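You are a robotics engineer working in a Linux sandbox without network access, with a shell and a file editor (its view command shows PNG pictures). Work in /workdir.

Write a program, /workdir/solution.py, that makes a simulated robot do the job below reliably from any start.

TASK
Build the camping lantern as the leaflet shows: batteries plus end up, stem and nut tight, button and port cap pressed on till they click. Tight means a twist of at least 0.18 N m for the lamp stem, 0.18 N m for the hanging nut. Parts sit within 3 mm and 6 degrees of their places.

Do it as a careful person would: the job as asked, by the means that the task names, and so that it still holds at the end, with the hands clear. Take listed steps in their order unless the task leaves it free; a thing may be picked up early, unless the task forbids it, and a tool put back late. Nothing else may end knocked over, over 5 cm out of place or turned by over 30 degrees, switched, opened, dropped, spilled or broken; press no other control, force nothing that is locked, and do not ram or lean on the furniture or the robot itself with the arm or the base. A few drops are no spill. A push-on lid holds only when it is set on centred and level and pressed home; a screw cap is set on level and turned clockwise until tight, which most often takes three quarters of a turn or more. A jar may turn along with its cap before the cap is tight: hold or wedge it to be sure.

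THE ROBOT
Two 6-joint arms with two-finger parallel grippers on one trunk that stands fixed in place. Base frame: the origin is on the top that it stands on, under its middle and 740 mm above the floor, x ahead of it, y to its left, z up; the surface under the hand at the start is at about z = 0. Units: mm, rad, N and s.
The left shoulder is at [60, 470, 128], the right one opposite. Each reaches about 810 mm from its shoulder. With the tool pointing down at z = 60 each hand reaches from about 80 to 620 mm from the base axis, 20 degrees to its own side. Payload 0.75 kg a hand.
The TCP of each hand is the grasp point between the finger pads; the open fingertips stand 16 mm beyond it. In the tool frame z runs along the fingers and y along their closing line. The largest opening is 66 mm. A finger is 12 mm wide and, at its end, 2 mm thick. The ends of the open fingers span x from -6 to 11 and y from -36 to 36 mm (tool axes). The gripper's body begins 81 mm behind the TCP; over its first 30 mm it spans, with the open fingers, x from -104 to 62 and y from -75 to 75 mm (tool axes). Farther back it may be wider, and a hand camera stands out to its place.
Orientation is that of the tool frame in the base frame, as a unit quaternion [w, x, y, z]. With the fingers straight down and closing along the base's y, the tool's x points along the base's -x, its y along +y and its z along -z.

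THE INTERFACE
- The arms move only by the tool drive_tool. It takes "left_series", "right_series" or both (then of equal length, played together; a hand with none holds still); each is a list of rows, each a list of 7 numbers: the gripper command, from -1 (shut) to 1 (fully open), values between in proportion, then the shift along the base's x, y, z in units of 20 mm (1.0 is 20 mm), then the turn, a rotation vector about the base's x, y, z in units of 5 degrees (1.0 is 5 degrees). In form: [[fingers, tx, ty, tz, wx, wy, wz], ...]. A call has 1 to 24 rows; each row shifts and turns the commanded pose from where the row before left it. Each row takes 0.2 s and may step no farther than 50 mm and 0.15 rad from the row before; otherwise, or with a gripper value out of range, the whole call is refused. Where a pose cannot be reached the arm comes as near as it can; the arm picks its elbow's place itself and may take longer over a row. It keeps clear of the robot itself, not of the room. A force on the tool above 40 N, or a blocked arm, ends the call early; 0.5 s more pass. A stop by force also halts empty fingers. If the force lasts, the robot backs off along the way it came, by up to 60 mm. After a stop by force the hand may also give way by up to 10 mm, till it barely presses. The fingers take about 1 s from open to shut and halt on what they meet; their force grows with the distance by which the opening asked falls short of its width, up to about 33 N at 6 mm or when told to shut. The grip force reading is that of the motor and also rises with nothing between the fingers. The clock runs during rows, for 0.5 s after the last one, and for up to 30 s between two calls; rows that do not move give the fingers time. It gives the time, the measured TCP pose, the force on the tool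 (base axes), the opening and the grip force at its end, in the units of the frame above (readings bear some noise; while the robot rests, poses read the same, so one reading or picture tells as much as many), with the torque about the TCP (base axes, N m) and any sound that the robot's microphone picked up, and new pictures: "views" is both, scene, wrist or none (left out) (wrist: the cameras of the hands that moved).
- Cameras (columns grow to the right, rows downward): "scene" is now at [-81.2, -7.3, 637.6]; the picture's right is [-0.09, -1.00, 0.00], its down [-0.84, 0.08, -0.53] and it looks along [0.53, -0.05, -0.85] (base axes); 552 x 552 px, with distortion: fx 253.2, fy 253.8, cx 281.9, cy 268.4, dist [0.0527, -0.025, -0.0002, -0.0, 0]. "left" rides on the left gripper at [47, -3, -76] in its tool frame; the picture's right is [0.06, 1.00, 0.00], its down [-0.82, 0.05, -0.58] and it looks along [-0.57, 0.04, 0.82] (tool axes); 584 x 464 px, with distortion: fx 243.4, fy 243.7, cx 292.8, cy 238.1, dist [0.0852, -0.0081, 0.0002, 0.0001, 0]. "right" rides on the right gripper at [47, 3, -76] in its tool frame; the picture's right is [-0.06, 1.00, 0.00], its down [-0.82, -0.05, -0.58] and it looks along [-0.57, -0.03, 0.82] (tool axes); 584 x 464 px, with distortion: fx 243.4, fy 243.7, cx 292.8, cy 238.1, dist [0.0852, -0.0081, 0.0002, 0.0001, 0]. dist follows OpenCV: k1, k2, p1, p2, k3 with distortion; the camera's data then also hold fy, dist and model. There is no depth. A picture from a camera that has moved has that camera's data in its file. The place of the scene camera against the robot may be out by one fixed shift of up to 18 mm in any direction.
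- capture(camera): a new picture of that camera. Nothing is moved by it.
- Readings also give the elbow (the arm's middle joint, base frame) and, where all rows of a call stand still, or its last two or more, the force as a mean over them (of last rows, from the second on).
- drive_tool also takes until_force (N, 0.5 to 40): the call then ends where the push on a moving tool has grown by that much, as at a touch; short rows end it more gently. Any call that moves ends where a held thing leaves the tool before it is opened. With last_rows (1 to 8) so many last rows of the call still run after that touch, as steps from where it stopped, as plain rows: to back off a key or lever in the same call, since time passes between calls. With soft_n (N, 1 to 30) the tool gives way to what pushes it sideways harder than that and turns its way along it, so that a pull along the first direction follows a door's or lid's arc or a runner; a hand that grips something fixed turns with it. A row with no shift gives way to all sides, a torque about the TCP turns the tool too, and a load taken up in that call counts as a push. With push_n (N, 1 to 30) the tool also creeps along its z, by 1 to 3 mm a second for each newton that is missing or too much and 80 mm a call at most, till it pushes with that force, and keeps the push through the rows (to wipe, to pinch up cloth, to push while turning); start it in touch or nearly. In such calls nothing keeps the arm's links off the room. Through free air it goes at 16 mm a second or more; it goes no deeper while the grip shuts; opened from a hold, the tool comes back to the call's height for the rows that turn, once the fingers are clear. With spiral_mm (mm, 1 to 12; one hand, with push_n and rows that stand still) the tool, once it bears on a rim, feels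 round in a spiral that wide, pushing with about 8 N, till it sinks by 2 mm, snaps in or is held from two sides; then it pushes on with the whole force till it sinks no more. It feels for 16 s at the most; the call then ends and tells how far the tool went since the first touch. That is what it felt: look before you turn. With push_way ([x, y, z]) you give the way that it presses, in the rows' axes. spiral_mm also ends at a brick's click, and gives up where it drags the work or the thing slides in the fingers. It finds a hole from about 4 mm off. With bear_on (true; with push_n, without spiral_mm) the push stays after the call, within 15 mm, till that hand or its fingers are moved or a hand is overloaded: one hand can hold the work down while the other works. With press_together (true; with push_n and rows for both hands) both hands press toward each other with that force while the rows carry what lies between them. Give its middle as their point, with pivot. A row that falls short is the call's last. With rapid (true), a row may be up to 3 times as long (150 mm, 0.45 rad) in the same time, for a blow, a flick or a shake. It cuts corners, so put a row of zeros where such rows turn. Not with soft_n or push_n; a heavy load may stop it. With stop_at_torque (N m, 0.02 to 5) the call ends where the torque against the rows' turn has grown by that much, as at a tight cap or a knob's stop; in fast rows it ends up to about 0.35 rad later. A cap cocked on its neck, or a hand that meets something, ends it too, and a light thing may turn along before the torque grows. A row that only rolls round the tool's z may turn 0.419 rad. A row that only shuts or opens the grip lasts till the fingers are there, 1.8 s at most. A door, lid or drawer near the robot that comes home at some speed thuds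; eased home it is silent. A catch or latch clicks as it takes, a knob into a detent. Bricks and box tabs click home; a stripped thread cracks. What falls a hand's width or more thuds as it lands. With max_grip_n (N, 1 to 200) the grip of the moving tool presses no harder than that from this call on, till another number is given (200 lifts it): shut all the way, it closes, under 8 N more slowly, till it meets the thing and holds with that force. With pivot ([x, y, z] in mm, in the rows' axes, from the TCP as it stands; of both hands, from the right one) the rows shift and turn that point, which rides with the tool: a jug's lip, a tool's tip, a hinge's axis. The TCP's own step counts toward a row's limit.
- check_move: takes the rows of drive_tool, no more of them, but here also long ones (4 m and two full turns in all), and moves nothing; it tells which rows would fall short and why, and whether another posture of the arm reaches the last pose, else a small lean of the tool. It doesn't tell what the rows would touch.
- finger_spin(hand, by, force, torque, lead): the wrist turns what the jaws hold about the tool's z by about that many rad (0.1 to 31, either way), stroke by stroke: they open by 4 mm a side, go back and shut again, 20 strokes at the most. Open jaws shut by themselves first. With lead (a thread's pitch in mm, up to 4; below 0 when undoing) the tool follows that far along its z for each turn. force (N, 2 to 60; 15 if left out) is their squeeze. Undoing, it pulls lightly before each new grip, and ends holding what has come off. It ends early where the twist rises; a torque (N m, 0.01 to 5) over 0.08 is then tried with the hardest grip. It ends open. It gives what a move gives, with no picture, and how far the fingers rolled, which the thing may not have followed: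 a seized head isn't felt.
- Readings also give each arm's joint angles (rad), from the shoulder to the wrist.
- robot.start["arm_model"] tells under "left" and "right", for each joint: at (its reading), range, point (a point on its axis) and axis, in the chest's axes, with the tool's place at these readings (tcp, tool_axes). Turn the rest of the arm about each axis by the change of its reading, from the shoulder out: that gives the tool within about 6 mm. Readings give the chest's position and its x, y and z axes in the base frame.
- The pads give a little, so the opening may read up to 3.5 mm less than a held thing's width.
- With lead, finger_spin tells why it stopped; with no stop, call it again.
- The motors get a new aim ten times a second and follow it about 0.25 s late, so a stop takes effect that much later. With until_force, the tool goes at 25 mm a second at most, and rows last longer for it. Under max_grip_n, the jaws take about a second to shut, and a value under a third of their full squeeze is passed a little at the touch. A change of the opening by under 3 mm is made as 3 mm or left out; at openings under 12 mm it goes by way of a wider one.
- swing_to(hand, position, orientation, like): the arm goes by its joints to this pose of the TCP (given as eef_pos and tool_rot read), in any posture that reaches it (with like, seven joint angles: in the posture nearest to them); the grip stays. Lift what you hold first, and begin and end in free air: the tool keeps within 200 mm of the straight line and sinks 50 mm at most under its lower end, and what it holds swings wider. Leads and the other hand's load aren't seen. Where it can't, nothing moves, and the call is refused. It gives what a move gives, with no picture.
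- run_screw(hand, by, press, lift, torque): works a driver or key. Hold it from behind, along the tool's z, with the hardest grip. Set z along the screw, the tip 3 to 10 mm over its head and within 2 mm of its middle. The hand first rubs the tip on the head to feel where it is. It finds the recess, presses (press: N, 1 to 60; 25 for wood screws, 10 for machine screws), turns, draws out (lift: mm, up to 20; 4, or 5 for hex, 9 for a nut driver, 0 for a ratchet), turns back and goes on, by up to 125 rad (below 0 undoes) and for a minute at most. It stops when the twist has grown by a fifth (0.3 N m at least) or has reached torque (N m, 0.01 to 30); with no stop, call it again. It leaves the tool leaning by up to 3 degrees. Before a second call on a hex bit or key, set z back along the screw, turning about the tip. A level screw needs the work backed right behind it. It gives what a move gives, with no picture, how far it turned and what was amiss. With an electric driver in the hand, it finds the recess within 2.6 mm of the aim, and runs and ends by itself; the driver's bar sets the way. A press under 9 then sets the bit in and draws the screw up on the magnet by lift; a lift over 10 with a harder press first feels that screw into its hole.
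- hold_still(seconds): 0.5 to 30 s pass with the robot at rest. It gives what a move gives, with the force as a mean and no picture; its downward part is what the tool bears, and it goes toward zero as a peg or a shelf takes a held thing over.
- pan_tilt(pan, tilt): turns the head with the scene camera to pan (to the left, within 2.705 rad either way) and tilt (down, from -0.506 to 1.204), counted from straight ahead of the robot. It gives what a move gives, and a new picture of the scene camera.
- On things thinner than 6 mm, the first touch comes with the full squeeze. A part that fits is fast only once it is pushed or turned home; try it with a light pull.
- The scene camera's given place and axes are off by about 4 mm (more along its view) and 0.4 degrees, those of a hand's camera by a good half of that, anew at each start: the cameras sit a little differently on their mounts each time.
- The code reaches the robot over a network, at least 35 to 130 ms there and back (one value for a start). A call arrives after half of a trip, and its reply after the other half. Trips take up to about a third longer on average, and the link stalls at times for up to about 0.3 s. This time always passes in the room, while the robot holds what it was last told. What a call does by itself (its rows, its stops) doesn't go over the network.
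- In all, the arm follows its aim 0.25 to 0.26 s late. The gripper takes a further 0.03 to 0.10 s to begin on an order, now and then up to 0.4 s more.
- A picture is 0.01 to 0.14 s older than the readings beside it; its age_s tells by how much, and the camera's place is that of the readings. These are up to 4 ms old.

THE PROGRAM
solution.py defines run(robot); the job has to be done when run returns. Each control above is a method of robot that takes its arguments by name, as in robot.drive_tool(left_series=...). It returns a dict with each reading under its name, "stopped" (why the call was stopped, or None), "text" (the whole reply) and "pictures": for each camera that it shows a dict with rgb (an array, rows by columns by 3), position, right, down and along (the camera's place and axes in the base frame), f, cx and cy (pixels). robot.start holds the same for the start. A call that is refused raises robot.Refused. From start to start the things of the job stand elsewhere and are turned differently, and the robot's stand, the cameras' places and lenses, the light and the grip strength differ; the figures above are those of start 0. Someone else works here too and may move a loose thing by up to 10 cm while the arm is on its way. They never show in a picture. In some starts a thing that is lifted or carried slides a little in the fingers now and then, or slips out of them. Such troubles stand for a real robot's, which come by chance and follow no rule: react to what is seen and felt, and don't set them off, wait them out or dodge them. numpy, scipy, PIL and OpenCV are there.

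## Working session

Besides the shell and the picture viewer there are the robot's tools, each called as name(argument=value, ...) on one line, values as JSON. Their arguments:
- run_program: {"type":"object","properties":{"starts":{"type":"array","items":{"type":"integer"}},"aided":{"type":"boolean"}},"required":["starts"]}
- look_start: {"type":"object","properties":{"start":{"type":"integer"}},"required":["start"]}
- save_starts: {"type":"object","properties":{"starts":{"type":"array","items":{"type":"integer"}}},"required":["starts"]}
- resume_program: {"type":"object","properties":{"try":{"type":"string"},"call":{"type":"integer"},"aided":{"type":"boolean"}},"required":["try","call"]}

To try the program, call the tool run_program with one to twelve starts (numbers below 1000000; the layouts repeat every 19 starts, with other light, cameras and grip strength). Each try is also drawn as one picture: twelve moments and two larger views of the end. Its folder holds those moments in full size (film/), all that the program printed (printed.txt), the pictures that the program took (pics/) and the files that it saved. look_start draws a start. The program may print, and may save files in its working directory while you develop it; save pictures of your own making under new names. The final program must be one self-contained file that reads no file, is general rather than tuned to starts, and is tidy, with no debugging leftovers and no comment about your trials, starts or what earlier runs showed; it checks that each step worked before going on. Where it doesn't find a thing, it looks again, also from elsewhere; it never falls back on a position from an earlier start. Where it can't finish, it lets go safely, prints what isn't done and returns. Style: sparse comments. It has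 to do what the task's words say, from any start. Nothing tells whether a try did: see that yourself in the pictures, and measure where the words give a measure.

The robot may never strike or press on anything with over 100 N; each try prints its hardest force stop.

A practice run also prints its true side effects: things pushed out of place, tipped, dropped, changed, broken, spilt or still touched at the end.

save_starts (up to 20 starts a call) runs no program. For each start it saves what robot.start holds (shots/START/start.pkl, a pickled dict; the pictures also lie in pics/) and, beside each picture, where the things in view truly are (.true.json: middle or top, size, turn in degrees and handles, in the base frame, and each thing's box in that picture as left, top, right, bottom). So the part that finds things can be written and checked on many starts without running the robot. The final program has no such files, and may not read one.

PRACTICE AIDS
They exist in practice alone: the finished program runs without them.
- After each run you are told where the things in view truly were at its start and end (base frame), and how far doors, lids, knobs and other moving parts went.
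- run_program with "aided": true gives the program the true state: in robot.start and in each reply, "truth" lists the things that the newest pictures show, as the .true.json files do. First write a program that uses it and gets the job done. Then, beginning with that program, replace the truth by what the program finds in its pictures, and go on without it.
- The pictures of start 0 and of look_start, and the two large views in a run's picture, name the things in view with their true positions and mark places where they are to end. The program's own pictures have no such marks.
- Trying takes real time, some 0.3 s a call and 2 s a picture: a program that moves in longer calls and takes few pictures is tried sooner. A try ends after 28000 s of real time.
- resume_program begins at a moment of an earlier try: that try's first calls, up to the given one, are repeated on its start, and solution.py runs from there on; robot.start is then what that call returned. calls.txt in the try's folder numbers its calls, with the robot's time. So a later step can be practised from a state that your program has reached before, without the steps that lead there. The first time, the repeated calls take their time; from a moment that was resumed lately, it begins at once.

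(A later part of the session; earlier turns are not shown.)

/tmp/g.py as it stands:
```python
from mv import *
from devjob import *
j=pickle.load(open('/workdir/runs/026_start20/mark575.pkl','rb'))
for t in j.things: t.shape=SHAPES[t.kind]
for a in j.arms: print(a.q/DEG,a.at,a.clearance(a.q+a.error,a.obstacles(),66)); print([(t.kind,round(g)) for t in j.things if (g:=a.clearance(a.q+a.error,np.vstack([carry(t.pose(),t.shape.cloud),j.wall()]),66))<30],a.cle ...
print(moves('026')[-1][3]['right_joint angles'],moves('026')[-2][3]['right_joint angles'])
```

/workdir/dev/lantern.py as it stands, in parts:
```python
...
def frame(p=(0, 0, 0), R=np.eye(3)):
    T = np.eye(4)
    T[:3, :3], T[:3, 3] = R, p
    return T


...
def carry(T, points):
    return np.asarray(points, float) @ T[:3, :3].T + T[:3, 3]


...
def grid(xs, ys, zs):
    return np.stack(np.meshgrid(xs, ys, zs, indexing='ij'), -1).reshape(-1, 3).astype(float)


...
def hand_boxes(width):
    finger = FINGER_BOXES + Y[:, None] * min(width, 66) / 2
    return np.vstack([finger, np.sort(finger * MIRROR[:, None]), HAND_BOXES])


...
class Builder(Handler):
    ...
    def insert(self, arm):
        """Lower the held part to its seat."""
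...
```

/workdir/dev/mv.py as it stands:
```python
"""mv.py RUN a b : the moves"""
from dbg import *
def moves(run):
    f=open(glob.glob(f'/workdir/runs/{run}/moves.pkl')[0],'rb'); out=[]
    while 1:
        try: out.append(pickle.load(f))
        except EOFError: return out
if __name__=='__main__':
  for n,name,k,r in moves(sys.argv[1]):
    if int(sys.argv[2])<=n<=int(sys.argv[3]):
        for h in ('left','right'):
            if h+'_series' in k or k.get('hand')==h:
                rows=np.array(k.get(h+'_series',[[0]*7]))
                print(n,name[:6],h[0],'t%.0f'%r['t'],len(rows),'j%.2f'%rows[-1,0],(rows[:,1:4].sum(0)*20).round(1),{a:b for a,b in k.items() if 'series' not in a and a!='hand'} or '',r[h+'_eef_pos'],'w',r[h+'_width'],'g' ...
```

```bash
cd /workdir; cat src/h_build.py src/i_run.py; cat dev/g.py
```

```text
# ---------------------------------------------------------------- building

SEATS = {  # heights of a part's foot: clear of what it goes on, where fits begin, as far as it is lowered, and home
    'button': (48, [48], 44, 41.5), 'cap': (48, [48], 44, 41.5), 'battery': (40, [40], 11, 12), 'cover': (100, [80], 41, 42),
    'stem': (100, [100], 94, 88), 'seal': (225, [], 85, 86), 'diffuser': (225, [168], 87.5, 88),
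    'globe': (225, [88], 82, 78), 'rod': (72, [40], 23, 20), 'reflector': (225, [225, 178], 171, 171.5),
    'hood': (225, [214, 180], 171.5, 172), 'nut': (225, [225], 221, 211)}
PITCHES = {'seal': [50]}
FREE_STROKES = {'stem': 3, 'nut': 5}
TIGHT = 0.33


class Builder(Handler):
    """The steps of the leaflet."""

    def spot(self, thing, z):
        return carry(self.base.pose(), (*thing.place, z))

    def foot(self, thing):
        return carry(inv(self.base.pose()), thing.at)

    def surroundings(self, arm, thing):
        return arm.obstacles([thing] + self.every('stem') * (thing.kind == 'seal'), alone=True)

    def plan(self, thing, T):
        """The arm, azimuth and pitch with which a part at T is best taken so that it can be fitted."""
        top, _, low, _ = SEATS[thing.kind]
        seat, best, chosen = self.spot(thing, low) + grip_point(thing), np.inf, None
        for arm in self.arms:
            cloud = self.surroundings(arm, thing)
            if thing.lies:
                yaw = bearing(T[:3, 2])
                ways = [([yaw], p, p + 90) for p in (-38, -30, -20, -10, 0)] + [([yaw + PI], 50, -40)]
            else:
                ways = [(self.azimuths(arm, T[:3, 3]), p, p) for p in PITCHES.get(thing.kind, (0, 10, 20, 30, 40, -10, -20))]
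            for azimuths, before, after in ways:
                cost = (abs(before) + abs(after)) * DEG
                first, take = min((self.taking(arm, thing, a, before * DEG, cloud, T), a) for a in azimuths)
                if cost + first + 1 < best:
                    second = min(self.effort(arm, grip(thing.kind, seat, a, after * DEG), top - low + 20,
                                             GRIPS[thing.kind][2] + 12, cloud) for a in self.azimuths(arm, seat))
                    if cost + first + second < best:
                        best, chosen = cost + first + second, (arm, take, before * DEG)
        return chosen

    def handy(self, point, margin=0):
        """Whether one hand can screw the nut onto a lantern there, the other help, and the rods be brought to its far side."""
        reach = [norm((point - arm.shoulder)[:2]) + margin for arm in self.arms]
        return min(reach) < 492 and max(reach) < 560 and reach[int(self.rack.at[1] < 0)] < 522 and point[0] > 160 + margin

    def corridor(self, T):
        """Poses that the base may take on its way to T, as its console swings round to trail behind."""
        now = self.base.pose()
        swing = np.cross(now[:3, 1], unit(T[:3, 3] - now[:3, 3]))[2]
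        return [now] + [T @ upright(0, 0, 0, a) for a in np.linspace(min(swing, 0) - 0.5, max(swing, 0) + 0.5, 5)]

    def loose(self, thing):
        return bool(thing) and thing.kind in SEATS and not thing.parent

    def draw_near(self):
        """Bring the base within good reach, clearing parts from its way if need be."""
        for _ in range(7):
            if self.handy(self.base.at):
                return
            goals = [(self.hindering(self.base, 12, *self.corridor(T)), T) for T in self.places(self.base) if self.handy(T[:3, 3], 12)]
            in_way, T = min(goals, key=lambda goal: sum(1 if self.loose(thing) else 99 for thing in goal[0]))
            if not in_way:
                self.move(self.base, [T for in_way, T in goals if not in_way])
            elif not any(self.clear_away(thing, 160, T, self.base.pose()) for thing in filter(self.loose, in_way)):
                return

    def compare(self, arm, jostled=0.7):
        """Look at the lantern with both hands' cameras. Returns the things that are seen."""
        self.world.state.loosen(self.base.index, jostled * JOSTLE)
        seen = {t for a in (arm, self.other(arm)) for t, there in self.look(a, self.base)[1].items() if there}
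        if not any(self.base in (t, t.parent) for t in seen):
            self.base.found = False
            raise Trouble('the base is not where it was')
        return seen

    def insert(self, arm):
        """Lower the held part to its seat."""
        thing, helper = arm.load, self.other(arm)
        top, fits, low, _ = SEATS[thing.kind]
        force = 27 if thing.kind == 'globe' else 7  # the globe drives the seal home
        slender = thing.kind == 'rod'  # it turns in the fingers if its foot is rubbed about
        seat, cloud = self.spot(thing, low), self.surroundings(arm, thing)
        cost, azimuth = min((self.effort(arm, self.holding(arm, seat, a), top - low + 20, arm.width + 10, cloud), a)
                            for a in self.azimuths(arm, seat))
        if cost == np.inf:
            self.lay_aside(arm)
            raise Trouble(f'the {thing.kind} was badly held')

        def at(z, turn=0):
            return self.holding(arm, self.spot(thing, z) + aside, azimuth + turn)

        def lower(z, step, give=7):
            return arm.feed(at(z), thing.relative()[:3, 3], step, give)

        def enter(fit):
            lower(fit + 11, 12)
            self.compare(arm)
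            across, doubt = thing.doubt(self.base)
            if slender and doubt > 0.47:
                self.post(helper, self.spot(thing, fit), work, across)
                self.compare(arm, 0)
            if lower(max(fit - 4, low), 2, force) or not fits:
                return True
            for turn in (0.15, -0.15, 0) * (thing.kind == 'hood'):  # this sweeps leaning rods under its rim
                if thing.at[2] > fit - 2.5:
                    arm.line(at(thing.at[2], turn), push_n=4, push_way=[0, 0, -1])
            if thing.at[2] > fit - 2.5 and not slender:
                arm.push(force + 1, spiral_mm=3 + attempt)
            return thing.at[2] < fit - 2.5

        def withdraw(z):
            arm.shift(Z * (z - thing.at[2]))
            self.world.state.loosen(thing.index, 3 * SLIDE)
            self.compare(arm)
        first, aside = max(fits + [low + 3]), 0
        work = [at(z) for z in np.linspace(low, top + 30, 6)]
        self.post(helper, self.spot(thing, 0.8 * first), work)
        arm.travel(at(top + 20))
        self.compare(arm)
        for fit in fits or [first]:
            for attempt in itertools.count():
                if enter(fit):
                    break
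                withdraw(fit + 22 if attempt < 3 else top + 20)
                if attempt == 3:
                    raise Trouble(f'the {thing.kind} does not go on')
                aside = level(2.4 * attempt) * 0.5 * attempt
        for harder in (force + 3, 26) if fits and not lower(low, 8, force) and not slender else ():
            if thing.at[2] > low + 3:
                arm.push(harder, spiral_mm=3)
        if thing.kind == 'globe':
            arm.push(force)
        if slender:
            self.compare(arm)
        if fits and (thing.at[2] > low + 5 or slender and norm(self.foot(thing)[:2] - thing.place) > 9):
            withdraw(top + 20)
            raise Trouble(f'the {thing.kind} does not go home')

    def fetch(self, thing):
        thing.endwise = False
        way = self.plan(thing, thing.pose())
        if not way and thing.lies and thing.kind in ('diffuser', 'globe', 'rod'):
            thing.swap_ends()
            way = self.plan(thing, thing.pose())
        if way:
            return self.pick(way[0], thing, *way[1:])
        turns = (0, -45, 45, -90, 90, -135, 135, 180) if thing.lies else (0,)
        better = (T for T in self.places(thing, turns, 60) if not self.hindering(thing, 45, T) and self.plan(thing, T))
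        if not (self.loose(thing) and self.move(thing, better)):
            neighbours = [t for margin in (15, 40, 70) for t in self.hindering(thing, margin, thing.pose()) if self.loose(t)]
            if neighbours:
                self.clear_away(neighbours[0], 120, thing.pose())
        raise Trouble(f'the {thing.kind} is hard to get at')

    def leave(self, arm):
        thing = arm.load
        z = SEATS['globe'][3] if thing.kind == 'globe' else thing.at[2]
        self.release(arm)
        thing.put(self.base, upright(*thing.place, z), np.array([0.7, 0.7, 2, 0.025, 0.025, 0]))
        thing.fitted = True

    def balance(self, arm):
        """Leave the held rod standing straight in its hole, taking it again if it tips."""
        rod = arm.load
        for attempt in range(5):
            point = carry(rod.relative(), grip_point(rod))

            def over(z):
                return shifted(arm.pose(), self.spot(rod, z) + grip_point(rod) - carry(arm.pose(), point))
            arm.settle(over(21.5), point, 0.5)
            arm.feed(over(19.3), point, 1.5, 3)
            self.leave(arm)
            if rod not in self.compare(arm, 1) or lean(rod.pose()) < 1.2 * DEG or attempt == 4:
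                return
            arm.set_jaws(30)
            arm.settle(shifted(arm.pose(), carry(rod.pose(), grip_point(rod)) - carry(arm.pose(), PAD)), within=1)
            self.close(arm, rod)

    def put_on(self, thing):
        if thing.parent not in self.arms:
            self.fetch(thing)
        arm, self.clicks, thing.strokes = thing.parent, 0, 0
        self.insert(arm)
        (self.balance if thing.kind == 'rod' else self.leave)(arm)
        if thing.kind == 'globe':
            self.one('seal').put(self.base, upright(0, 0, thing.at[2] - 8), np.array([0.3, 0.3, 2, 0.01, 0.01, 0]))
        arm.shift(Z * 30)
        self.confirm(arm, thing)

    def confirm(self, arm, thing):
        """Make sure that a part has stayed on the lantern: if it doesn't show there, look for it on the table."""
        seen = self.compare(arm, 2.5)
        print(thing.kind, thing in seen, (self.foot(thing) - (*thing.place, 0)).round(1), round(lean(thing.pose()) / DEG, 1))
        arm.shift(Z * 15 + 45 * np.cross(Z, arm.pose()[:3, 1]) * (thing.kind == 'seal'))
        if thing not in seen and thing.kind != 'globe':
            thing.found, thing.tumbled = False, True
            self.survey()
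            thing.found, thing.fitted = True, thing.parent is self.base
            if not thing.fitted:
                raise Trouble(f'the {thing.kind} fell off')

    def approach(self, thing, z, rise, width, pitches):
        """Bring the better placed hand to rise above a height on a fitted part. Returns its arm, azimuth and pitch."""
        point, ways = self.spot(thing, z), []
        for arm in self.arms:
            cloud = arm.obstacles([thing], alone=True)
            ways += [(self.effort(arm, tool_at(point, a, p * DEG), rise, width, cloud) + 3 * p * DEG
                      + apart(arm.pose(), tool_at(point, a, p * DEG))[1] / 3 + norm(point - arm.shoulder) / 200, arm, a, p * DEG)
                     for a in self.azimuths(arm, point) for p in pitches]
        cost, arm, azimuth, pitch = min(ways, key=lambda way: way[0])
        if cost == np.inf:
            raise Trouble(f'no hand gets at the fitted {thing.kind}')
        self.post(self.other(arm), self.spot(thing, 0.8 * z), [tool_at(point + Z * h, azimuth, pitch) for h in (0, rise)])
        arm.set_jaws(width)
        arm.travel(tool_at(point + Z * rise, azimuth, pitch))
        self.compare(arm)
        return arm, azimuth, pitch

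    def press(self, thing):
        """Press the button or the cap with shut fingertips till it clicks."""
        arm, azimuth, pitch = self.approach(thing, 66, 30, 0, (0, 10, 20))
        arm.settle(shifted(tool_at(self.spot(thing, 76), azimuth, pitch), -8 * pitch * level(azimuth)), within=1)
        arm.push(30 if thing.strokes else 28)
        arm.shift(Z * 40)
        thing.strokes += 1
        if not self.clicks:
            self.confirm(arm, thing)
            if thing.strokes < 3:
                raise Trouble(f'the {thing.kind} did not click')
            print(f'The {thing.kind} was pressed three times, but no click was heard.')

    def brace(self, arm, work):
        """Hold the base down with the idle hand's fingertips, clear of the other hand's poses of work."""
        worker, best, chosen = self.other(arm), -np.inf, None
        fixed = arm.obstacles([self.base], alone=True)
        moving = np.vstack([worker.cloud(inverse(worker.shoulder, T, False)) for T in work])
        for side, pitch, turn, roll in itertools.product(range(4), (30, 40, 50, 60), range(-60, 61, 20), (0, -1, 1)):
            point = carry(self.base.pose(), (58 + 3 * (side == 3)) * level(side * PI / 2) + Z * DECK)
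            R = heading(arm.outward(point) + turn * DEG, pitch * DEG) @ rot(Z * roll * PI / 2)
            T = frame(point - R @ (5, 0, 16), R)
            q = arm.joints(T)
            if q is not None and q[4] > 0.35 and arm.joints(shifted(T, Z * 15 - 30 * R[:, 2])) is not None:
                merit = min(arm.clearance(q, fixed, 0), 6) * 5 - abs(turn) / 20 - pitch / 20 + 30
                if merit > best and (merit := merit - max(30 - arm.clearance(q, moving, 0), 0)) > best:
                    best, chosen = merit, T
        if chosen is None:
            raise Trouble('no hand can hold the base')
        arm.opening = 0
        arm.travel(shifted(chosen, Z * 15 - 30 * chosen[:3, 2]))
        arm.line(shifted(chosen, Z * 8))
        arm.settle(shifted(chosen, Z * 5), within=1)
        arm.drive([], rest=8, push_n=12, push_way=[0, 0, -1], bear_on=True)

    def twist(self, arm, angle, rows, **options):
        """Roll the wrist clockwise by an angle a row. Returns the torque against it and whether it was stopped."""
        axis = arm.reading[:3, 2]
        reply = arm.send([np.r_[0, 0, 0, axis * angle]] * rows + [REST] * 3, **options)
        return -axis @ reply[arm.name + '_torque'], bool(reply['stopped'])

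    def stroke(self, arm, pace):
        """Turn as far as the wrist allows, and gently once it gets stiff. True when the thread is tight."""
        while arm.q[5] < 2.7 - pace:
            torque, stopped = self.twist(arm, pace, min(int((2.75 - arm.q[5]) / pace), 21), stop_at_torque=0.1, push_n=3)
            for _ in range(20 * (stopped or torque > 0.15)):
                if arm.q[5] < 2.95 and self.twist(arm, 0.015, 1)[0] > TIGHT:
                    return True
        return False

    def screw(self, thing):
        height, _, width, _ = GRIPS[thing.kind]
        arm = self.approach(thing, thing.at[2] + height, 30, width + 14, (0,))[0]
        helper = self.other(arm)
        arm.line(grip(thing.kind, self.spot(thing, thing.at[2] + height + 3), bearing(-arm.pose()[:3, 0]), 0))
        self.brace(helper, [arm.pose() @ upright(0, 0, 10, a) for a in np.arange(0, 2 * PI, 0.4)])
        tight, there = False, True
        for _ in range(11):
            thing.put(self.base, upright(0, 0, thing.at[2]), np.array([0.2, 0.2, 1.5, 0.003, 0.003, 0]))
            self.twist(arm, (-2.7 - arm.q[5]) / 15, 15)
            self.world.state.loosen(self.base.index, 2 * JOSTLE)
            self.look(arm, self.base)
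            arm.settle(grip(thing.kind, carry(thing.pose(), Z * height), bearing(-arm.pose()[:3, 0]), 0))
            arm.set_jaws(0)
            if there := arm.width > width - 6:
                thing.strokes += 1
                tight = self.stroke(arm, 0.26 if thing.strokes <= FREE_STROKES[thing.kind] else 0.1)
            arm.set_jaws(width + 13)
            arm.shift(Z * 12)
            if tight or not there:
                break
        helper.shift(Z * 30 - 30 * helper.pose()[:3, 2])
        thing.put(self.base, upright(0, 0, SEATS[thing.kind][3] + 1), np.array([0.2, 0.2, 3, 0.003, 0.003, 0]))
        arm.shift(Z * 30)
        self.confirm(arm, thing)
        if not tight:
            raise Trouble(f'the {thing.kind} does not get tight')

    def install(self, thing):
        for arm in self.arms:
            if arm.load and (arm.load is not thing or thing.endwise or thing.tumbled):
                self.lay_aside(arm)
        if self.failures and not self.one('cover').fitted:
            self.base.found = False
        self.survey()
        thing.tumbled |= self.failures >= 3 and self.loose(thing)
        for wanted in [self.base] + [self.rack] * (thing.parent is self.rack) + [thing]:
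            if not wanted.found or wanted.tumbled and not wanted.parent:
                self.hunt(wanted)
        if not self.one('battery').fitted and thing.parent not in self.arms:
            self.draw_near()
        if not thing.fitted:
            self.put_on(thing)
        finish = {'button': self.press, 'cap': self.press, 'stem': self.screw, 'nut': self.screw}
        if thing.kind in finish:
            finish[thing.kind](thing)

    def recover(self):
        """Open a hand that has lost its load or was stopped at work, and see whether the load fell back into the rack."""
        for arm in self.arms:
            if (thing := arm.load) and not arm.held_width:
                self.release(arm, 24)
                thing.found, thing.tumbled = thing.source[0] is self.rack, True
                if thing.found:
                    thing.put(*thing.source, np.array([1, 1, 0, 0.03, 0.03, 0]) if thing.kind == 'rod' else 5 * JOSTLE)
                    thing.found = bool(self.look(arm, self.rack)[1].get(thing))
                arm.shift(Z * 40)
            elif not arm.load and not arm.opening and arm.width > 3:
                arm.set_jaws(arm.width + 14)

    def insist(self, step, *arguments):
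        for attempt in itertools.count():
            self.failures = min(attempt, 4)
            try:
                self.recover()
                return step(*arguments)
            except Trouble:
                if attempt == 8:
                    raise

    def withdraw(self):
        for arm in self.arms:
            if arm.load:
                self.lay_aside(arm)
        for arm in sorted(self.arms, key=lambda arm: -arm.at[2]):
            self.park(arm)

    def steps(self):
        places = {'battery': WELLS, 'rod': ROD_HOLES, **{kind: [place] for kind, place in PINS.items()}}
        for kind in SEATS:
            for thing, place in zip(self.every(kind), places.get(kind, [(0, 0)])):
                thing.place = np.array(place, float)
                yield thing


def run(robot):
    builder = Builder(robot)
    parts = list(builder.steps())
    try:
        builder.insist(builder.wake)
        for arm in builder.arms:
            builder.insist(builder.calibrate, arm)
        while parts:
            builder.insist(builder.install, parts[0])
            parts.pop(0)
    except Trouble as trouble:
        print(f"Stopped because {trouble}. Not done: {', '.join(part.kind for part in parts)}.")
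    try:
        builder.insist(builder.withdraw)
    except Trouble as trouble:
        print(f'The hands could not be cleared away: {trouble}.')
from lay import *
class Fake(Top):
    def survey(s): pass
    def hunt(s,t): pass
    def pick(s,arm,t,*a): s.t=t; s.a=a
    def drag(s,arm,T): s.set_down(arm,T)
    def set_down(s,arm,T): out.append('%s%s%.0f>%s'%(s.t.kind[:3],arm.name[0].upper(),s.a[1]/DEG,T[:2,3].round().astype(int))); s.t.put(None,T,np.zeros(6))
for s in map(int,sys.argv[1:]):
    j=layout(s); j.__class__=Fake; out=[s]; t0=time.time()
    if not j.base.known: continue
    try: j.draw_near()
    except Trouble as e: out.append(e)
    out.append('(%ds)'%(time.time()-t0))
    for t in j.steps():
        p=j.plan(t,t.pose())
        for _ in range(3):
            if p: break
            try: j.fetch(t)
            except Trouble as e: out+=[e]*('hard' not in str(e))
            p=j.plan(t,t.pose())
        out.append(t.kind[:3]+':'+(p[0].name[0]+'%.0f'%(p[2]/DEG) if p else 'NONE'))
        t.put(j.base,upright(*t.place,SEATS[t.kind][3]),np.zeros(6))
    print(*out,round(time.time()-t0))
```

```bash
cd /workdir; cat dev/ed.py; cat dev/devjob.py; cat /tmp/f.py; cd dev; python /tmp/f.py '03[6-9]*' 2>&1 | tail -30
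```

```text
def sub(f,a,b):
    f='/workdir/src/'+f if '/' not in f else f
    s=open(f).read(); assert s.count(a)==1,(f,a,s.count(a)); open(f,'w').write(s.replace(a,b))
def cut(f,a,b,new):
    """replace from the start of a up to (not including) b"""
    f='/workdir/src/'+f if '/' not in f else f
    s=open(f).read(); assert s.count(a)==1,(f,a,s.count(a)); i=s.index(a); j=s.index(b,i+1) if b else len(s); open(f,'w').write(s[:i]+new+s[j:])
from dbg import *
import time,os,lantern
def log(*a,loud=False,**k):
    with open('log.txt','a') as f: print(*a,file=f,**k)
    if loud: print(*a,**k)
lantern.print=lambda *a:log(*a,loud=len(a)==1)
class Tap:
    """logs calls; pictures go to png files"""
    def __init__(s,robot,n=0): s.r=robot; s.start=robot.start; s.log=[('start',{},robot.start)]; s.Refused=robot.Refused; s.n=n; s.last=robot.start
    def __getattr__(s,n):
        if n.startswith('__'): raise AttributeError(n)
        def f(**k):
            s.n+=1; r=getattr(s.r,n)(**k)
            if n=='capture': s.pic=r['pictures'][k['camera']]; s.pic['truth']=r.get('truth')
            else:
                s.last=r
                with open('moves.pkl','ab') as f: pickle.dump((s.n,n,k,{a:b for a,b in r.items() if a not in('pictures',)}),f)
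                extra={a:b for a,b in r.items() if not a.startswith(('left','right','chest','head','pictures','text')) and a!='t' and b}
                extra.pop('stops so far',0); extra.pop('truth',0)
                if 'until_force' in k: extra={}; log('~',end='')
                pass
                if extra: log(' ',s.n,n,' '.join(f'{a}: {str(b)[:70 if a=='stopped' else 200]}' for a,b in extra.items() if not a.startswith('stopped ')),loud=any(w in r['text'] for w in ('thud','crack','out of reach')))
            return r
        return f
def show(seen): return ' '.join(f"{'' if ok else '!'}{t.kind[:4]}:{t.support:.2f},{t.surprise:.0f}" for t,ok in seen.items() if ok is not None)
Top=getattr(lantern,'Builder',None) or Handler
class Dev(Top):
    verbose=0
    def __getstate__(s): return {k:v for k,v in s.__dict__.items() if k!='robot'}
    def picture(s,arm=None):
        v=super().picture(arm); os.makedirs('st',exist_ok=True); p=dict(s.robot.pic); p['rgb']=cv2.imencode('.png',p['rgb'])[1]
        pickle.dump((s,arm and arm.name,p),open(f'st/{s.robot.n:04d}.pkl','wb')); return v
    def look(s,arm=None,*a,**k):
        v,seen=super().look(arm,*a,**k)
        log(' ',s.robot.n,'look',arm.name[0] if arm else 's',show(dict(list(seen.items())[:3])),' '.join('!'+t.kind[:4] for t,ok in list(seen.items())[3:] if ok is False),*[(s.foot(x.load).round(1),round(lean(x.load.pose())/DEG,1),seen.get(x.load),x.width) for x in s.arms if x.load])
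        return v,seen
    def mark(s,tag=''):
        pickle.dump(s,open(f'mark{s.robot.n}.pkl','wb')); print('MARK',s.robot.n,tag)
    def say(s,arm,tag,goal=None):
        r=s.robot.last; o=''
        if tag=='dn': print('(%.1f %.1f %.1f F%.0f)'%(*(s.foot(arm.load)-(*goal,0)),r[arm.name+'_ft_force'][2]),end=''); return
        if arm.load:
            B=inv(s.base.pose())@arm.load.pose(); p=B[:3,3].copy()
            if goal is not None: p[:2]-=goal[:2]
            o='foot %s tilt %.1f'%(p.round(1),lean(B)/DEG)
        print(' ',s.robot.n,tag,o,'w %.1f'%arm.width,'F',r[arm.name+'_ft_force'],r['stopped'] or '',r.get('sound') or r.get('sounds') or '')
def begin(robot): return Dev(Tap(robot))
def resume(robot,run,n):
    j=pickle.load(open(glob.glob(f'/workdir/runs/{run}*/mark{n}.pkl')[0],'rb')); j.robot=Tap(robot,n)
    for t in j.things: t.shape=SHAPES[t.kind]
    for a in j.arms:
        if 'left_eef_pos' in robot.start: a.read(robot.start)
    return j
def moment(run,n):
    """the job before a picture, and the view"""
    j,name,p=pickle.load(open(min(glob.glob(f'/workdir/runs/{run}/st/*.pkl'),key=lambda f:abs(int(f[-8:-4])-n)),'rb')); p['rgb']=cv2.imdecode(p['rgb'],1)
    for t in j.things: t.shape=SHAPES[t.kind]
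    j.clicks=0
    for t in j.things: t.__dict__.setdefault('tumbled',False); t.__dict__.setdefault('endwise',False)
    for a in j.arms: a.__dict__.setdefault('opening',66)
    for a in j.arms: a.__dict__.setdefault('home',tool_at(np.array([310,a.shoulder[1]/470*500,290]),.12*a.shoulder[1]/470))
    class R:
        Refused=KeyError
        def capture(s,camera): return {'pictures':{camera:p}}
    for a in j.arms:
        if not hasattr(a,"sag"): a.sag=j.world.state.add(np.zeros(6)); a.lever=np.zeros(6)
    for t in j.things:
        if 'known' in t.__dict__: t.found=t.__dict__.pop('known'); t.fitted=False
    if not j.rack.found and not j.one('stem').parent:
        for thing, place in zip(j.every('stem') + j.every('rod'), [(0, 0)] + SOCKETS): thing.put(j.rack, upright(*place, RACK_BOARD[5]), np.zeros(6)); thing.found = True
    j.__dict__.setdefault('failures',0); j.__dict__.setdefault('chance',np.random.default_rng(0))
    j.robot=R(); j.__class__=Top; arm=name and j.arms[name=='right']
    return j,arm
Shape.__reduce__=lambda s:(int,())
_line=Arm.correct
def line(s,T,*a,**k):
    r=_line(s,T,*a,**k); j=s.job
    if s.load and s.load is not j.base and getattr(s.load,'place',None) is not None:
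        f=j.foot(s.load)-(*s.load.place,0)
        if norm(f[:2])<30: log('(%.1f %.1f %.1f F%.0f)'%(*f,r[s.name+'_ft_force'][2]),end='')
    return r
Arm.correct=line
def wrapm(name,loud,after=None):
    if not hasattr(Top,name): return
    def f(s,*a,**k):
        d=' '.join(x.kind if isinstance(x,Thing) else x.name[0] if isinstance(x,Arm) else '%.0f'%(x/DEG) if isinstance(x,float) and name=='pick' else '' for x in a)
        log('\n%d %s %s'%(s.robot.n,name,d))
        try: r=getattr(Top,name)(s,*a,**k)
        except Trouble as e: log(s.robot.n,name,d,'TROUBLE',str(e)[:75],loud=not getattr(e,'told',0)); e.told=1; raise
        log(s.robot.n,name,' '.join(d.split()),after(s,r,*a,**k) if after else '',loud=loud); return r
    setattr(Dev,name,f)
wrapm('pick',0,lambda s,r,arm,t,*a,**k:'w%.1f'%arm.width)
wrapm('move',1,lambda s,r,t,*a:t.at.round())
wrapm('install',0,lambda s,r,t,*a,**k:'%s tilt %.1f'%((s.foot(t)-(*t.place,0)).round(1),lean(t.pose())/DEG))
def twist(s,arm,*a,**k):
    r=Top.twist(s,arm,*a,**k); log('[%.1f %.2f%s z%.1f]'%(arm.q[5]/DEG,r[0],'S'*r[1],arm.at[2]),end=''); return r
Dev.twist=twist
wrapm('hunt',0,lambda s,r,t:'%s lean %.0f yaw %.0f'%(t.middle.round(),lean(t.pose())/DEG,t.yaw/DEG))
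for n in ('lay_over','lay_aside'): wrapm(n,1)
for n in ('post','brace','park','release','approach','survey'): wrapm(n,0)
def guarded(main,robot):
    import traceback
    j=begin(robot)
    try: main(j)
    except Exception as e:
        print('FAILED',j.robot.n,repr(e),[(f.name,f.lineno) for f in traceback.extract_tb(e.__traceback__) if 'lantern' in f.filename][-4:])
    j.mark()
import sys; sys.path.insert(0,'/workdir/dev')
from mv import *
for d in sorted(glob.glob('/workdir/runs/'+sys.argv[1])):
    run=d.split('/')[-1]
    for n,name,k,r in moves(run):
        if 'out of reach' in r['text']:
            h='left' if 'left_series' in k else 'right'
            i=r['text'].find('out of reach'); w,x,y,z=r[h+'_tool_rot']; T=frame(r[h+'_eef_pos'],Rotation.from_quat([x,y,z,w]).as_matrix())
            sh=np.array([60,470 if h=='left' else -470,128.])
            print(run[9:],n,h[0],len(k[h+'_series']),r[h+'_eef_pos'],inverse(sh,T,False).round(2),'gap %.0f'%box_gap(carry(inv(T),KEEP_OUT),hand_boxes(r[h+'_width'])),repr(r['text'][max(0,i-50):i+150]))
8 86 r 6 [77.5, -350.1, 85.6] [ 1.37 -0.4   2.52  0.04  1.4   0.05] gap 0 "51]\nright_elbow: [46.9, -531.1, 427.0]\nright hand out of reach, approached as far as the arm can: row 1 (row 1: the arm would meet the robot's body; short by 4.0 mm and 0.0 rad)\nright joints allow a t"
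8 91 r 7 [82.2, -349.7, 87.8] [ 1.34 -0.41  2.51  0.03  1.4   0.04] gap 0 "42]\nright_elbow: [46.1, -532.1, 427.1]\nright hand out of reach, approached as far as the arm can: row 5 (row 5: the arm would meet the robot's body; short by 3.0 mm and 0.017 rad)\nright joints allow a"
102 193 r 15 [48.6, 96.0, 153.2] [ 1.73  0.65  0.91 -0.42  1.43  1.04] gap 0 "04]\nright_elbow: [22.9, -244.0, 330.0]\nright hand out of reach, approached as far as the arm can: row 13 (row 13: the arm would meet the robot's body; short by 6.0 mm and 0.0 rad)\nright joints allow a"
102 311 l 6 [374.6, 334.6, 240.4] [-0.26  0.32  1.23 -0.32  2.19  2.36] gap 60 '.361]\nleft_elbow: [208.1, 431.0, 393.2]\nleft hand out of reach, approached as far as the arm can: row 3 (row 3: joint 5 at its end (1 is at the shoulder); short by 10.0 mm and 0.0 rad)\nright_eef_pos: '
103 60 r 6 [76.1, -349.9, 63.7] [ 1.38 -0.34  2.56  0.03  1.3   0.05] gap 0 "47]\nright_elbow: [51.8, -512.9, 431.0]\nright hand out of reach, approached as far as the arm can: row 3 (row 3: the arm would meet the robot's body; short by 3.0 mm and 0.0 rad)\nright joints allow a t"
19 51 r 6 [193.2, -406.3, 77.7] [ 0.45 -0.64  2.65 -0.01  1.1  -0.57] gap 0 "5]\nright_elbow: [-57.0, -527.0, 404.9]\nright hand out of reach, approached as far as the arm can: row 2 (row 2: the arm would meet the robot's body; short by 6.0 mm and 0.0 rad)\nright joints allow a t"
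22 224 r 24 [216.3, -406.4, 67.8] [ 0.97 -0.23  2.55 -0.51  1.27 -0.2 ] gap 0 "97]\nright_elbow: [54.0, -477.9, 434.1]\nright hand out of reach, approached as far as the arm can: row 19 (row 19: the arm would meet the robot's body; short by 7.0 mm and 0.035 rad)\nright joints allow"
27 87 r 15 [81.1, -338.9, 105.3] [ 1.7  -0.5   2.5  -0.19  1.42 -0.62] gap 0 "25]\nright_elbow: [72.0, -561.0, 420.0]\nright hand out of reach, approached as far as the arm can: row 11 (row 11: the arm would meet the robot's body; short by 8.0 mm and 0.07 rad)\nright joints allow "
27 92 r 15 [84.6, -337.7, 105.3] [ 1.68 -0.5   2.5  -0.2   1.41 -0.63] gap 0 "25]\nright_elbow: [70.0, -560.1, 419.9]\nright hand out of reach, approached as far as the arm can: row 11 (row 11: the arm would meet the robot's body; short by 8.0 mm and 0.07 rad)\nright joints allow "
27 97 r 10 [82.2, -343.1, 102.5] [ 1.44 -0.58  2.53 -0.03  1.37 -0.29] gap 0 "29]\nright_elbow: [46.1, -582.0, 411.9]\nright hand out of reach, approached as far as the arm can: row 7 (row 7: the arm would meet the robot's body; short by 4.0 mm and 0.017 rad)\nright joints allow a"
27 102 r 9 [77.0, -345.2, 92.7] [ 1.46 -0.41  2.49 -0.01  1.42 -0.08] gap 0 "79]\nright_elbow: [53.0, -534.0, 426.9]\nright hand out of reach, approached as far as the arm can: row 7 (row 7: the arm would meet the robot's body; short by 6.0 mm and 0.035 rad)\nright joints allow a"
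27 107 r 11 [84.0, -341.9, 104.0] [ 1.48 -0.59  2.53 -0.06  1.36 -0.47] gap 0 "69]\nright_elbow: [49.0, -586.1, 410.9]\nright hand out of reach, approached as far as the arm can: row 8 (row 8: the arm would meet the robot's body; short by 9.0 mm and 0.052 rad)\nright joints allow a"
27 112 r 13 [83.3, -340.3, 104.6] [ 1.63 -0.47  2.49 -0.16  1.43 -0.48] gap 0 "48]\nright_elbow: [64.9, -554.0, 422.0]\nright hand out of reach, approached as far as the arm can: row 9 (row 9: the arm would meet the robot's body; short by 4.0 mm and 0.035 rad)\nright joints allow a"
36 603 r 6 [173.4, -319.8, 49.0] [ 1.79 -0.1   2.7  -0.88  1.18  2.52] gap 0 "19]\nright_elbow: [54.0, -441.0, 432.1]\nright hand out of reach, approached as far as the arm can: row 5 (row 5: the arm would meet the robot's body; short by 8.0 mm and 0.0 rad)\nright joints allow a t"
36 610 r 6 [173.5, -319.0, 49.2] [ 1.79 -0.1   2.7  -0.89  1.18  2.53] gap 0 "31]\nright_elbow: [54.0, -441.1, 432.0]\nright hand out of reach, approached as far as the arm can: row 5 (row 5: the arm would meet the robot's body; short by 7.0 mm and 0.0 rad)\nright joints allow a t"
105 217 l 12 [185.5, 420.1, 96.7] [-0.5  -0.28  2.41  0.08  1.5   0.09] gap 0 "0.089]\nleft_elbow: [38.9, 481.1, 433.2]\nleft hand out of reach, approached as far as the arm can: row 11 (row 11: the arm would meet the robot's body; short by 6.0 mm and 0.0 rad)\nright_eef_pos: [317."
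105 222 l 6 [189.6, 421.0, 92.0] [-0.49 -0.26  2.42  0.09  1.47  0.09] gap 1 "0.086]\nleft_elbow: [42.0, 479.0, 433.1]\nleft hand out of reach, approached as far as the arm can: row 1 (row 1: the arm would meet the robot's body; short by 6.0 mm and 0.0 rad)\nright_eef_pos: [317.3,"
105 229 l 12 [185.0, 417.8, 96.4] [-0.51 -0.27  2.41  0.08  1.5   0.07] gap 0 "0.077]\nleft_elbow: [40.8, 481.1, 433.0]\nleft hand out of reach, approached as far as the arm can: row 11 (row 11: the arm would meet the robot's body; short by 8.0 mm and 0.0 rad)\nright_eef_pos: [317."
105 236 l 13 [187.5, 420.0, 96.6] [-0.49 -0.26  2.4   0.08  1.51  0.09] gap 0 "0.091]\nleft_elbow: [42.9, 479.1, 433.1]\nleft hand out of reach, approached as far as the arm can: row 12 (row 12: the arm would meet the robot's body; short by 5.0 mm and 0.0 rad)\nright_eef_pos: [317."
105 243 l 12 [184.3, 417.4, 96.9] [-0.51 -0.28  2.41  0.07  1.5   0.08] gap 0 "0.077]\nleft_elbow: [38.9, 481.9, 433.1]\nleft hand out of reach, approached as far as the arm can: row 11 (row 11: the arm would meet the robot's body; short by 9.0 mm and 0.0 rad)\nright_eef_pos: [317."
105 250 l 13 [185.0, 418.3, 96.5] [-0.5  -0.27  2.41  0.07  1.5   0.07] gap 0 "0.075]\nleft_elbow: [39.9, 480.9, 433.1]\nleft hand out of reach, approached as far as the arm can: row 12 (row 12: the arm would meet the robot's body; short by 5.0 mm and 0.0 rad)\nright_eef_pos: [317."
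105 257 l 12 [184.4, 419.6, 97.9] [-0.5  -0.28  2.41  0.08  1.51  0.09] gap 0 "0.094]\nleft_elbow: [38.1, 482.0, 433.1]\nleft hand out of reach, approached as far as the arm can: row 11 (row 11: the arm would meet the robot's body; short by 6.0 mm and 0.0 rad)\nright_eef_pos: [317."
105 264 l 13 [184.6, 418.4, 96.1] [-0.5  -0.27  2.41  0.08  1.5   0.07] gap 0 "0.077]\nleft_elbow: [39.9, 481.0, 432.9]\nleft hand out of reach, approached as far as the arm can: row 12 (row 12: the arm would meet the robot's body; short by 5.0 mm and 0.0 rad)\nright_eef_pos: [317."
106 703 l 24 [93.8, 270.8, 680.1] [-0.92 -0.25  0.33 -0.5   1.76  0.64] gap 60 '0.639]\nleft_elbow: [50.8, 481.9, 433.9]\nleft hand out of reach, approached as far as the arm can: row 22 (row 22: the arm is stretched; short by 18.0 mm and 0.035 rad)\nright_eef_pos: [191.9, 1.6, 121.'
106 758 r 24 [260.9, -453.1, 552.5] [ 1.41 -0.96  1.77 -1.42  1.43  1.18] gap 60 "78]\nright_elbow: [19.8, -677.1, 349.7]\nright hand out of reach, approached as far as the arm can: row 1 (row 1: the arm can't take that pose from this posture; short by 6.0 mm and 0.0 rad)\nright joint"
46 90 r 9 [76.8, -343.1, 92.1] [ 1.47 -0.25  2.42 -0.02  1.51 -0.07] gap 0 "72]\nright_elbow: [58.0, -485.1, 434.0]\nright hand out of reach, approached as far as the arm can: row 7 (row 7: the arm would meet the robot's body; short by 6.0 mm and 0.035 rad)\nright joints allow a"
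```

```bash
cd /workdir/dev; cat > /tmp/f2.py <<'E'
import sys; sys.path.insert(0,'/workdir/dev')
from mv import *
def dense(boxes): return np.vstack([grid(*[np.linspace(a, b, int(2 + (b - a) / 4)) for a, b in box]) for box in boxes])
for d in sorted(glob.glob('/workdir/runs/'+sys.argv[1])):
    run=d.split('/')[-1]; ok=[]; bad=[]
    for n,name,k,r in moves(run):
        if name!='drive_tool': continue
        h='left' if 'left_series' in k else 'right'
        sh=np.array([60,470 if h=='left' else -470,128.])
        w,x,y,z=r[h+'_tool_rot']; T=frame(r[h+'_eef_pos'],Rotation.from_quat([x,y,z,w]).as_matrix())
        if norm((T[:3,3]-sh)[:2])>200: continue
        b=hand_boxes(r[h+'_width']); out=[]
        for i,bx in enumerate(b):
            p=carry(T,dense([bx]))-sh; p=p[(p[:,2]>-38)&(p[:,2]<62)]
            if len(p): j=norm(p[:,:2],axis=1).argmin(); out.append((round(norm(p[j,:2])),i,round(p[j,2]+128)))
        if not out: continue
        (bad if "meet the robot" in r['text'] else ok).append((min(out),n,round(r[h+'_width']),round(T[2,3])))
    if bad or ok and min(ok)[0][0]<120: print(run,'OK',sorted(ok)[:3],'BAD',sorted(bad)[:1],sorted(bad)[-1:])
E
python /tmp/f2.py '03[4-9]*'
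```

```text
036_start12 OK [((108, 11, 148), 162, 66, 76), ((111, 11, 181), 171, 24, 108), ((112, 11, 156), 165, 42, 54)] BAD [] []
036_start8 OK [((88, 11, 180), 84, 66, 91), ((90, 11, 177), 96, 66, 87), ((91, 11, 116), 101, 34, 26)] BAD [((89, 11, 175), 86, 66, 86)] [((90, 11, 177), 91, 66, 88)]
038_start101 OK [((97, 11, 181), 401, 66, 91), ((99, 11, 138), 405, 45, 48), ((99, 11, 177), 411, 27, 87)] BAD [] []
038_start102 OK [((89, 11, 179), 383, 27, 85), ((90, 11, 119), 381, 45, 26), ((90, 11, 119), 382, 27, 26)] BAD [] []
038_start103 OK [((93, 11, 176), 58, 66, 86), ((144, 4, 107), 57, 66, 120), ((171, 3, 188), 178, 54, 161)] BAD [((90, 11, 153), 60, 66, 64)] [((90, 11, 153), 60, 66, 64)]
038_start19 OK [((83, 11, 189), 49, 66, 89), ((96, 11, 125), 56, 66, 44), ((99, 11, 118), 58, 41, 37)] BAD [((81, 11, 178), 51, 66, 78)] [((81, 11, 178), 51, 66, 78)]
038_start22 OK [] BAD [((107, 3, 91), 224, 66, 68)] [((107, 3, 91), 224, 66, 68)]
038_start27 OK [((135, 3, 181), 106, 66, 151), ((140, 3, 184), 111, 66, 153), ((141, 2, 172), 91, 66, 162)] BAD [((76, 11, 185), 97, 66, 102)] [((93, 11, 182), 102, 66, 93)]
038_start31 OK [((105, 11, 179), 150, 66, 77), ((107, 11, 189), 148, 66, 117), ((108, 11, 172), 152, 42, 71)] BAD [] []
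038_start36 OK [((92, 8, 128), 601, 66, 80), ((93, 8, 130), 608, 66, 82), ((106, 11, 179), 270, 66, 80)] BAD [((92, 8, 101), 603, 66, 49)] [((92, 8, 103), 610, 66, 49)]
039_start105 OK [((114, 3, 109), 195, 66, 75), ((115, 11, 188), 220, 66, 96), ((116, 3, 157), 205, 66, 124)] BAD [((111, 11, 189), 217, 66, 97)] [((114, 11, 189), 236, 66, 97)]
039_start29 OK [((110, 3, 109), 159, 66, 76), ((111, 3, 152), 157, 66, 118), ((116, 8, 131), 165, 42, 49)] BAD [] []
039_start34 OK [((118, 7, 189), 1035, 22, 164), ((119, 7, 187), 1037, 22, 163), ((119, 7, 190), 1038, 22, 161)] BAD [] []
039_start46 OK [((110, 11, 117), 107, 34, 24), ((110, 11, 118), 106, 34, 25), ((110, 11, 121), 104, 34, 27)] BAD [((112, 11, 186), 90, 66, 92)] [((112, 11, 186), 90, 66, 92)]
```

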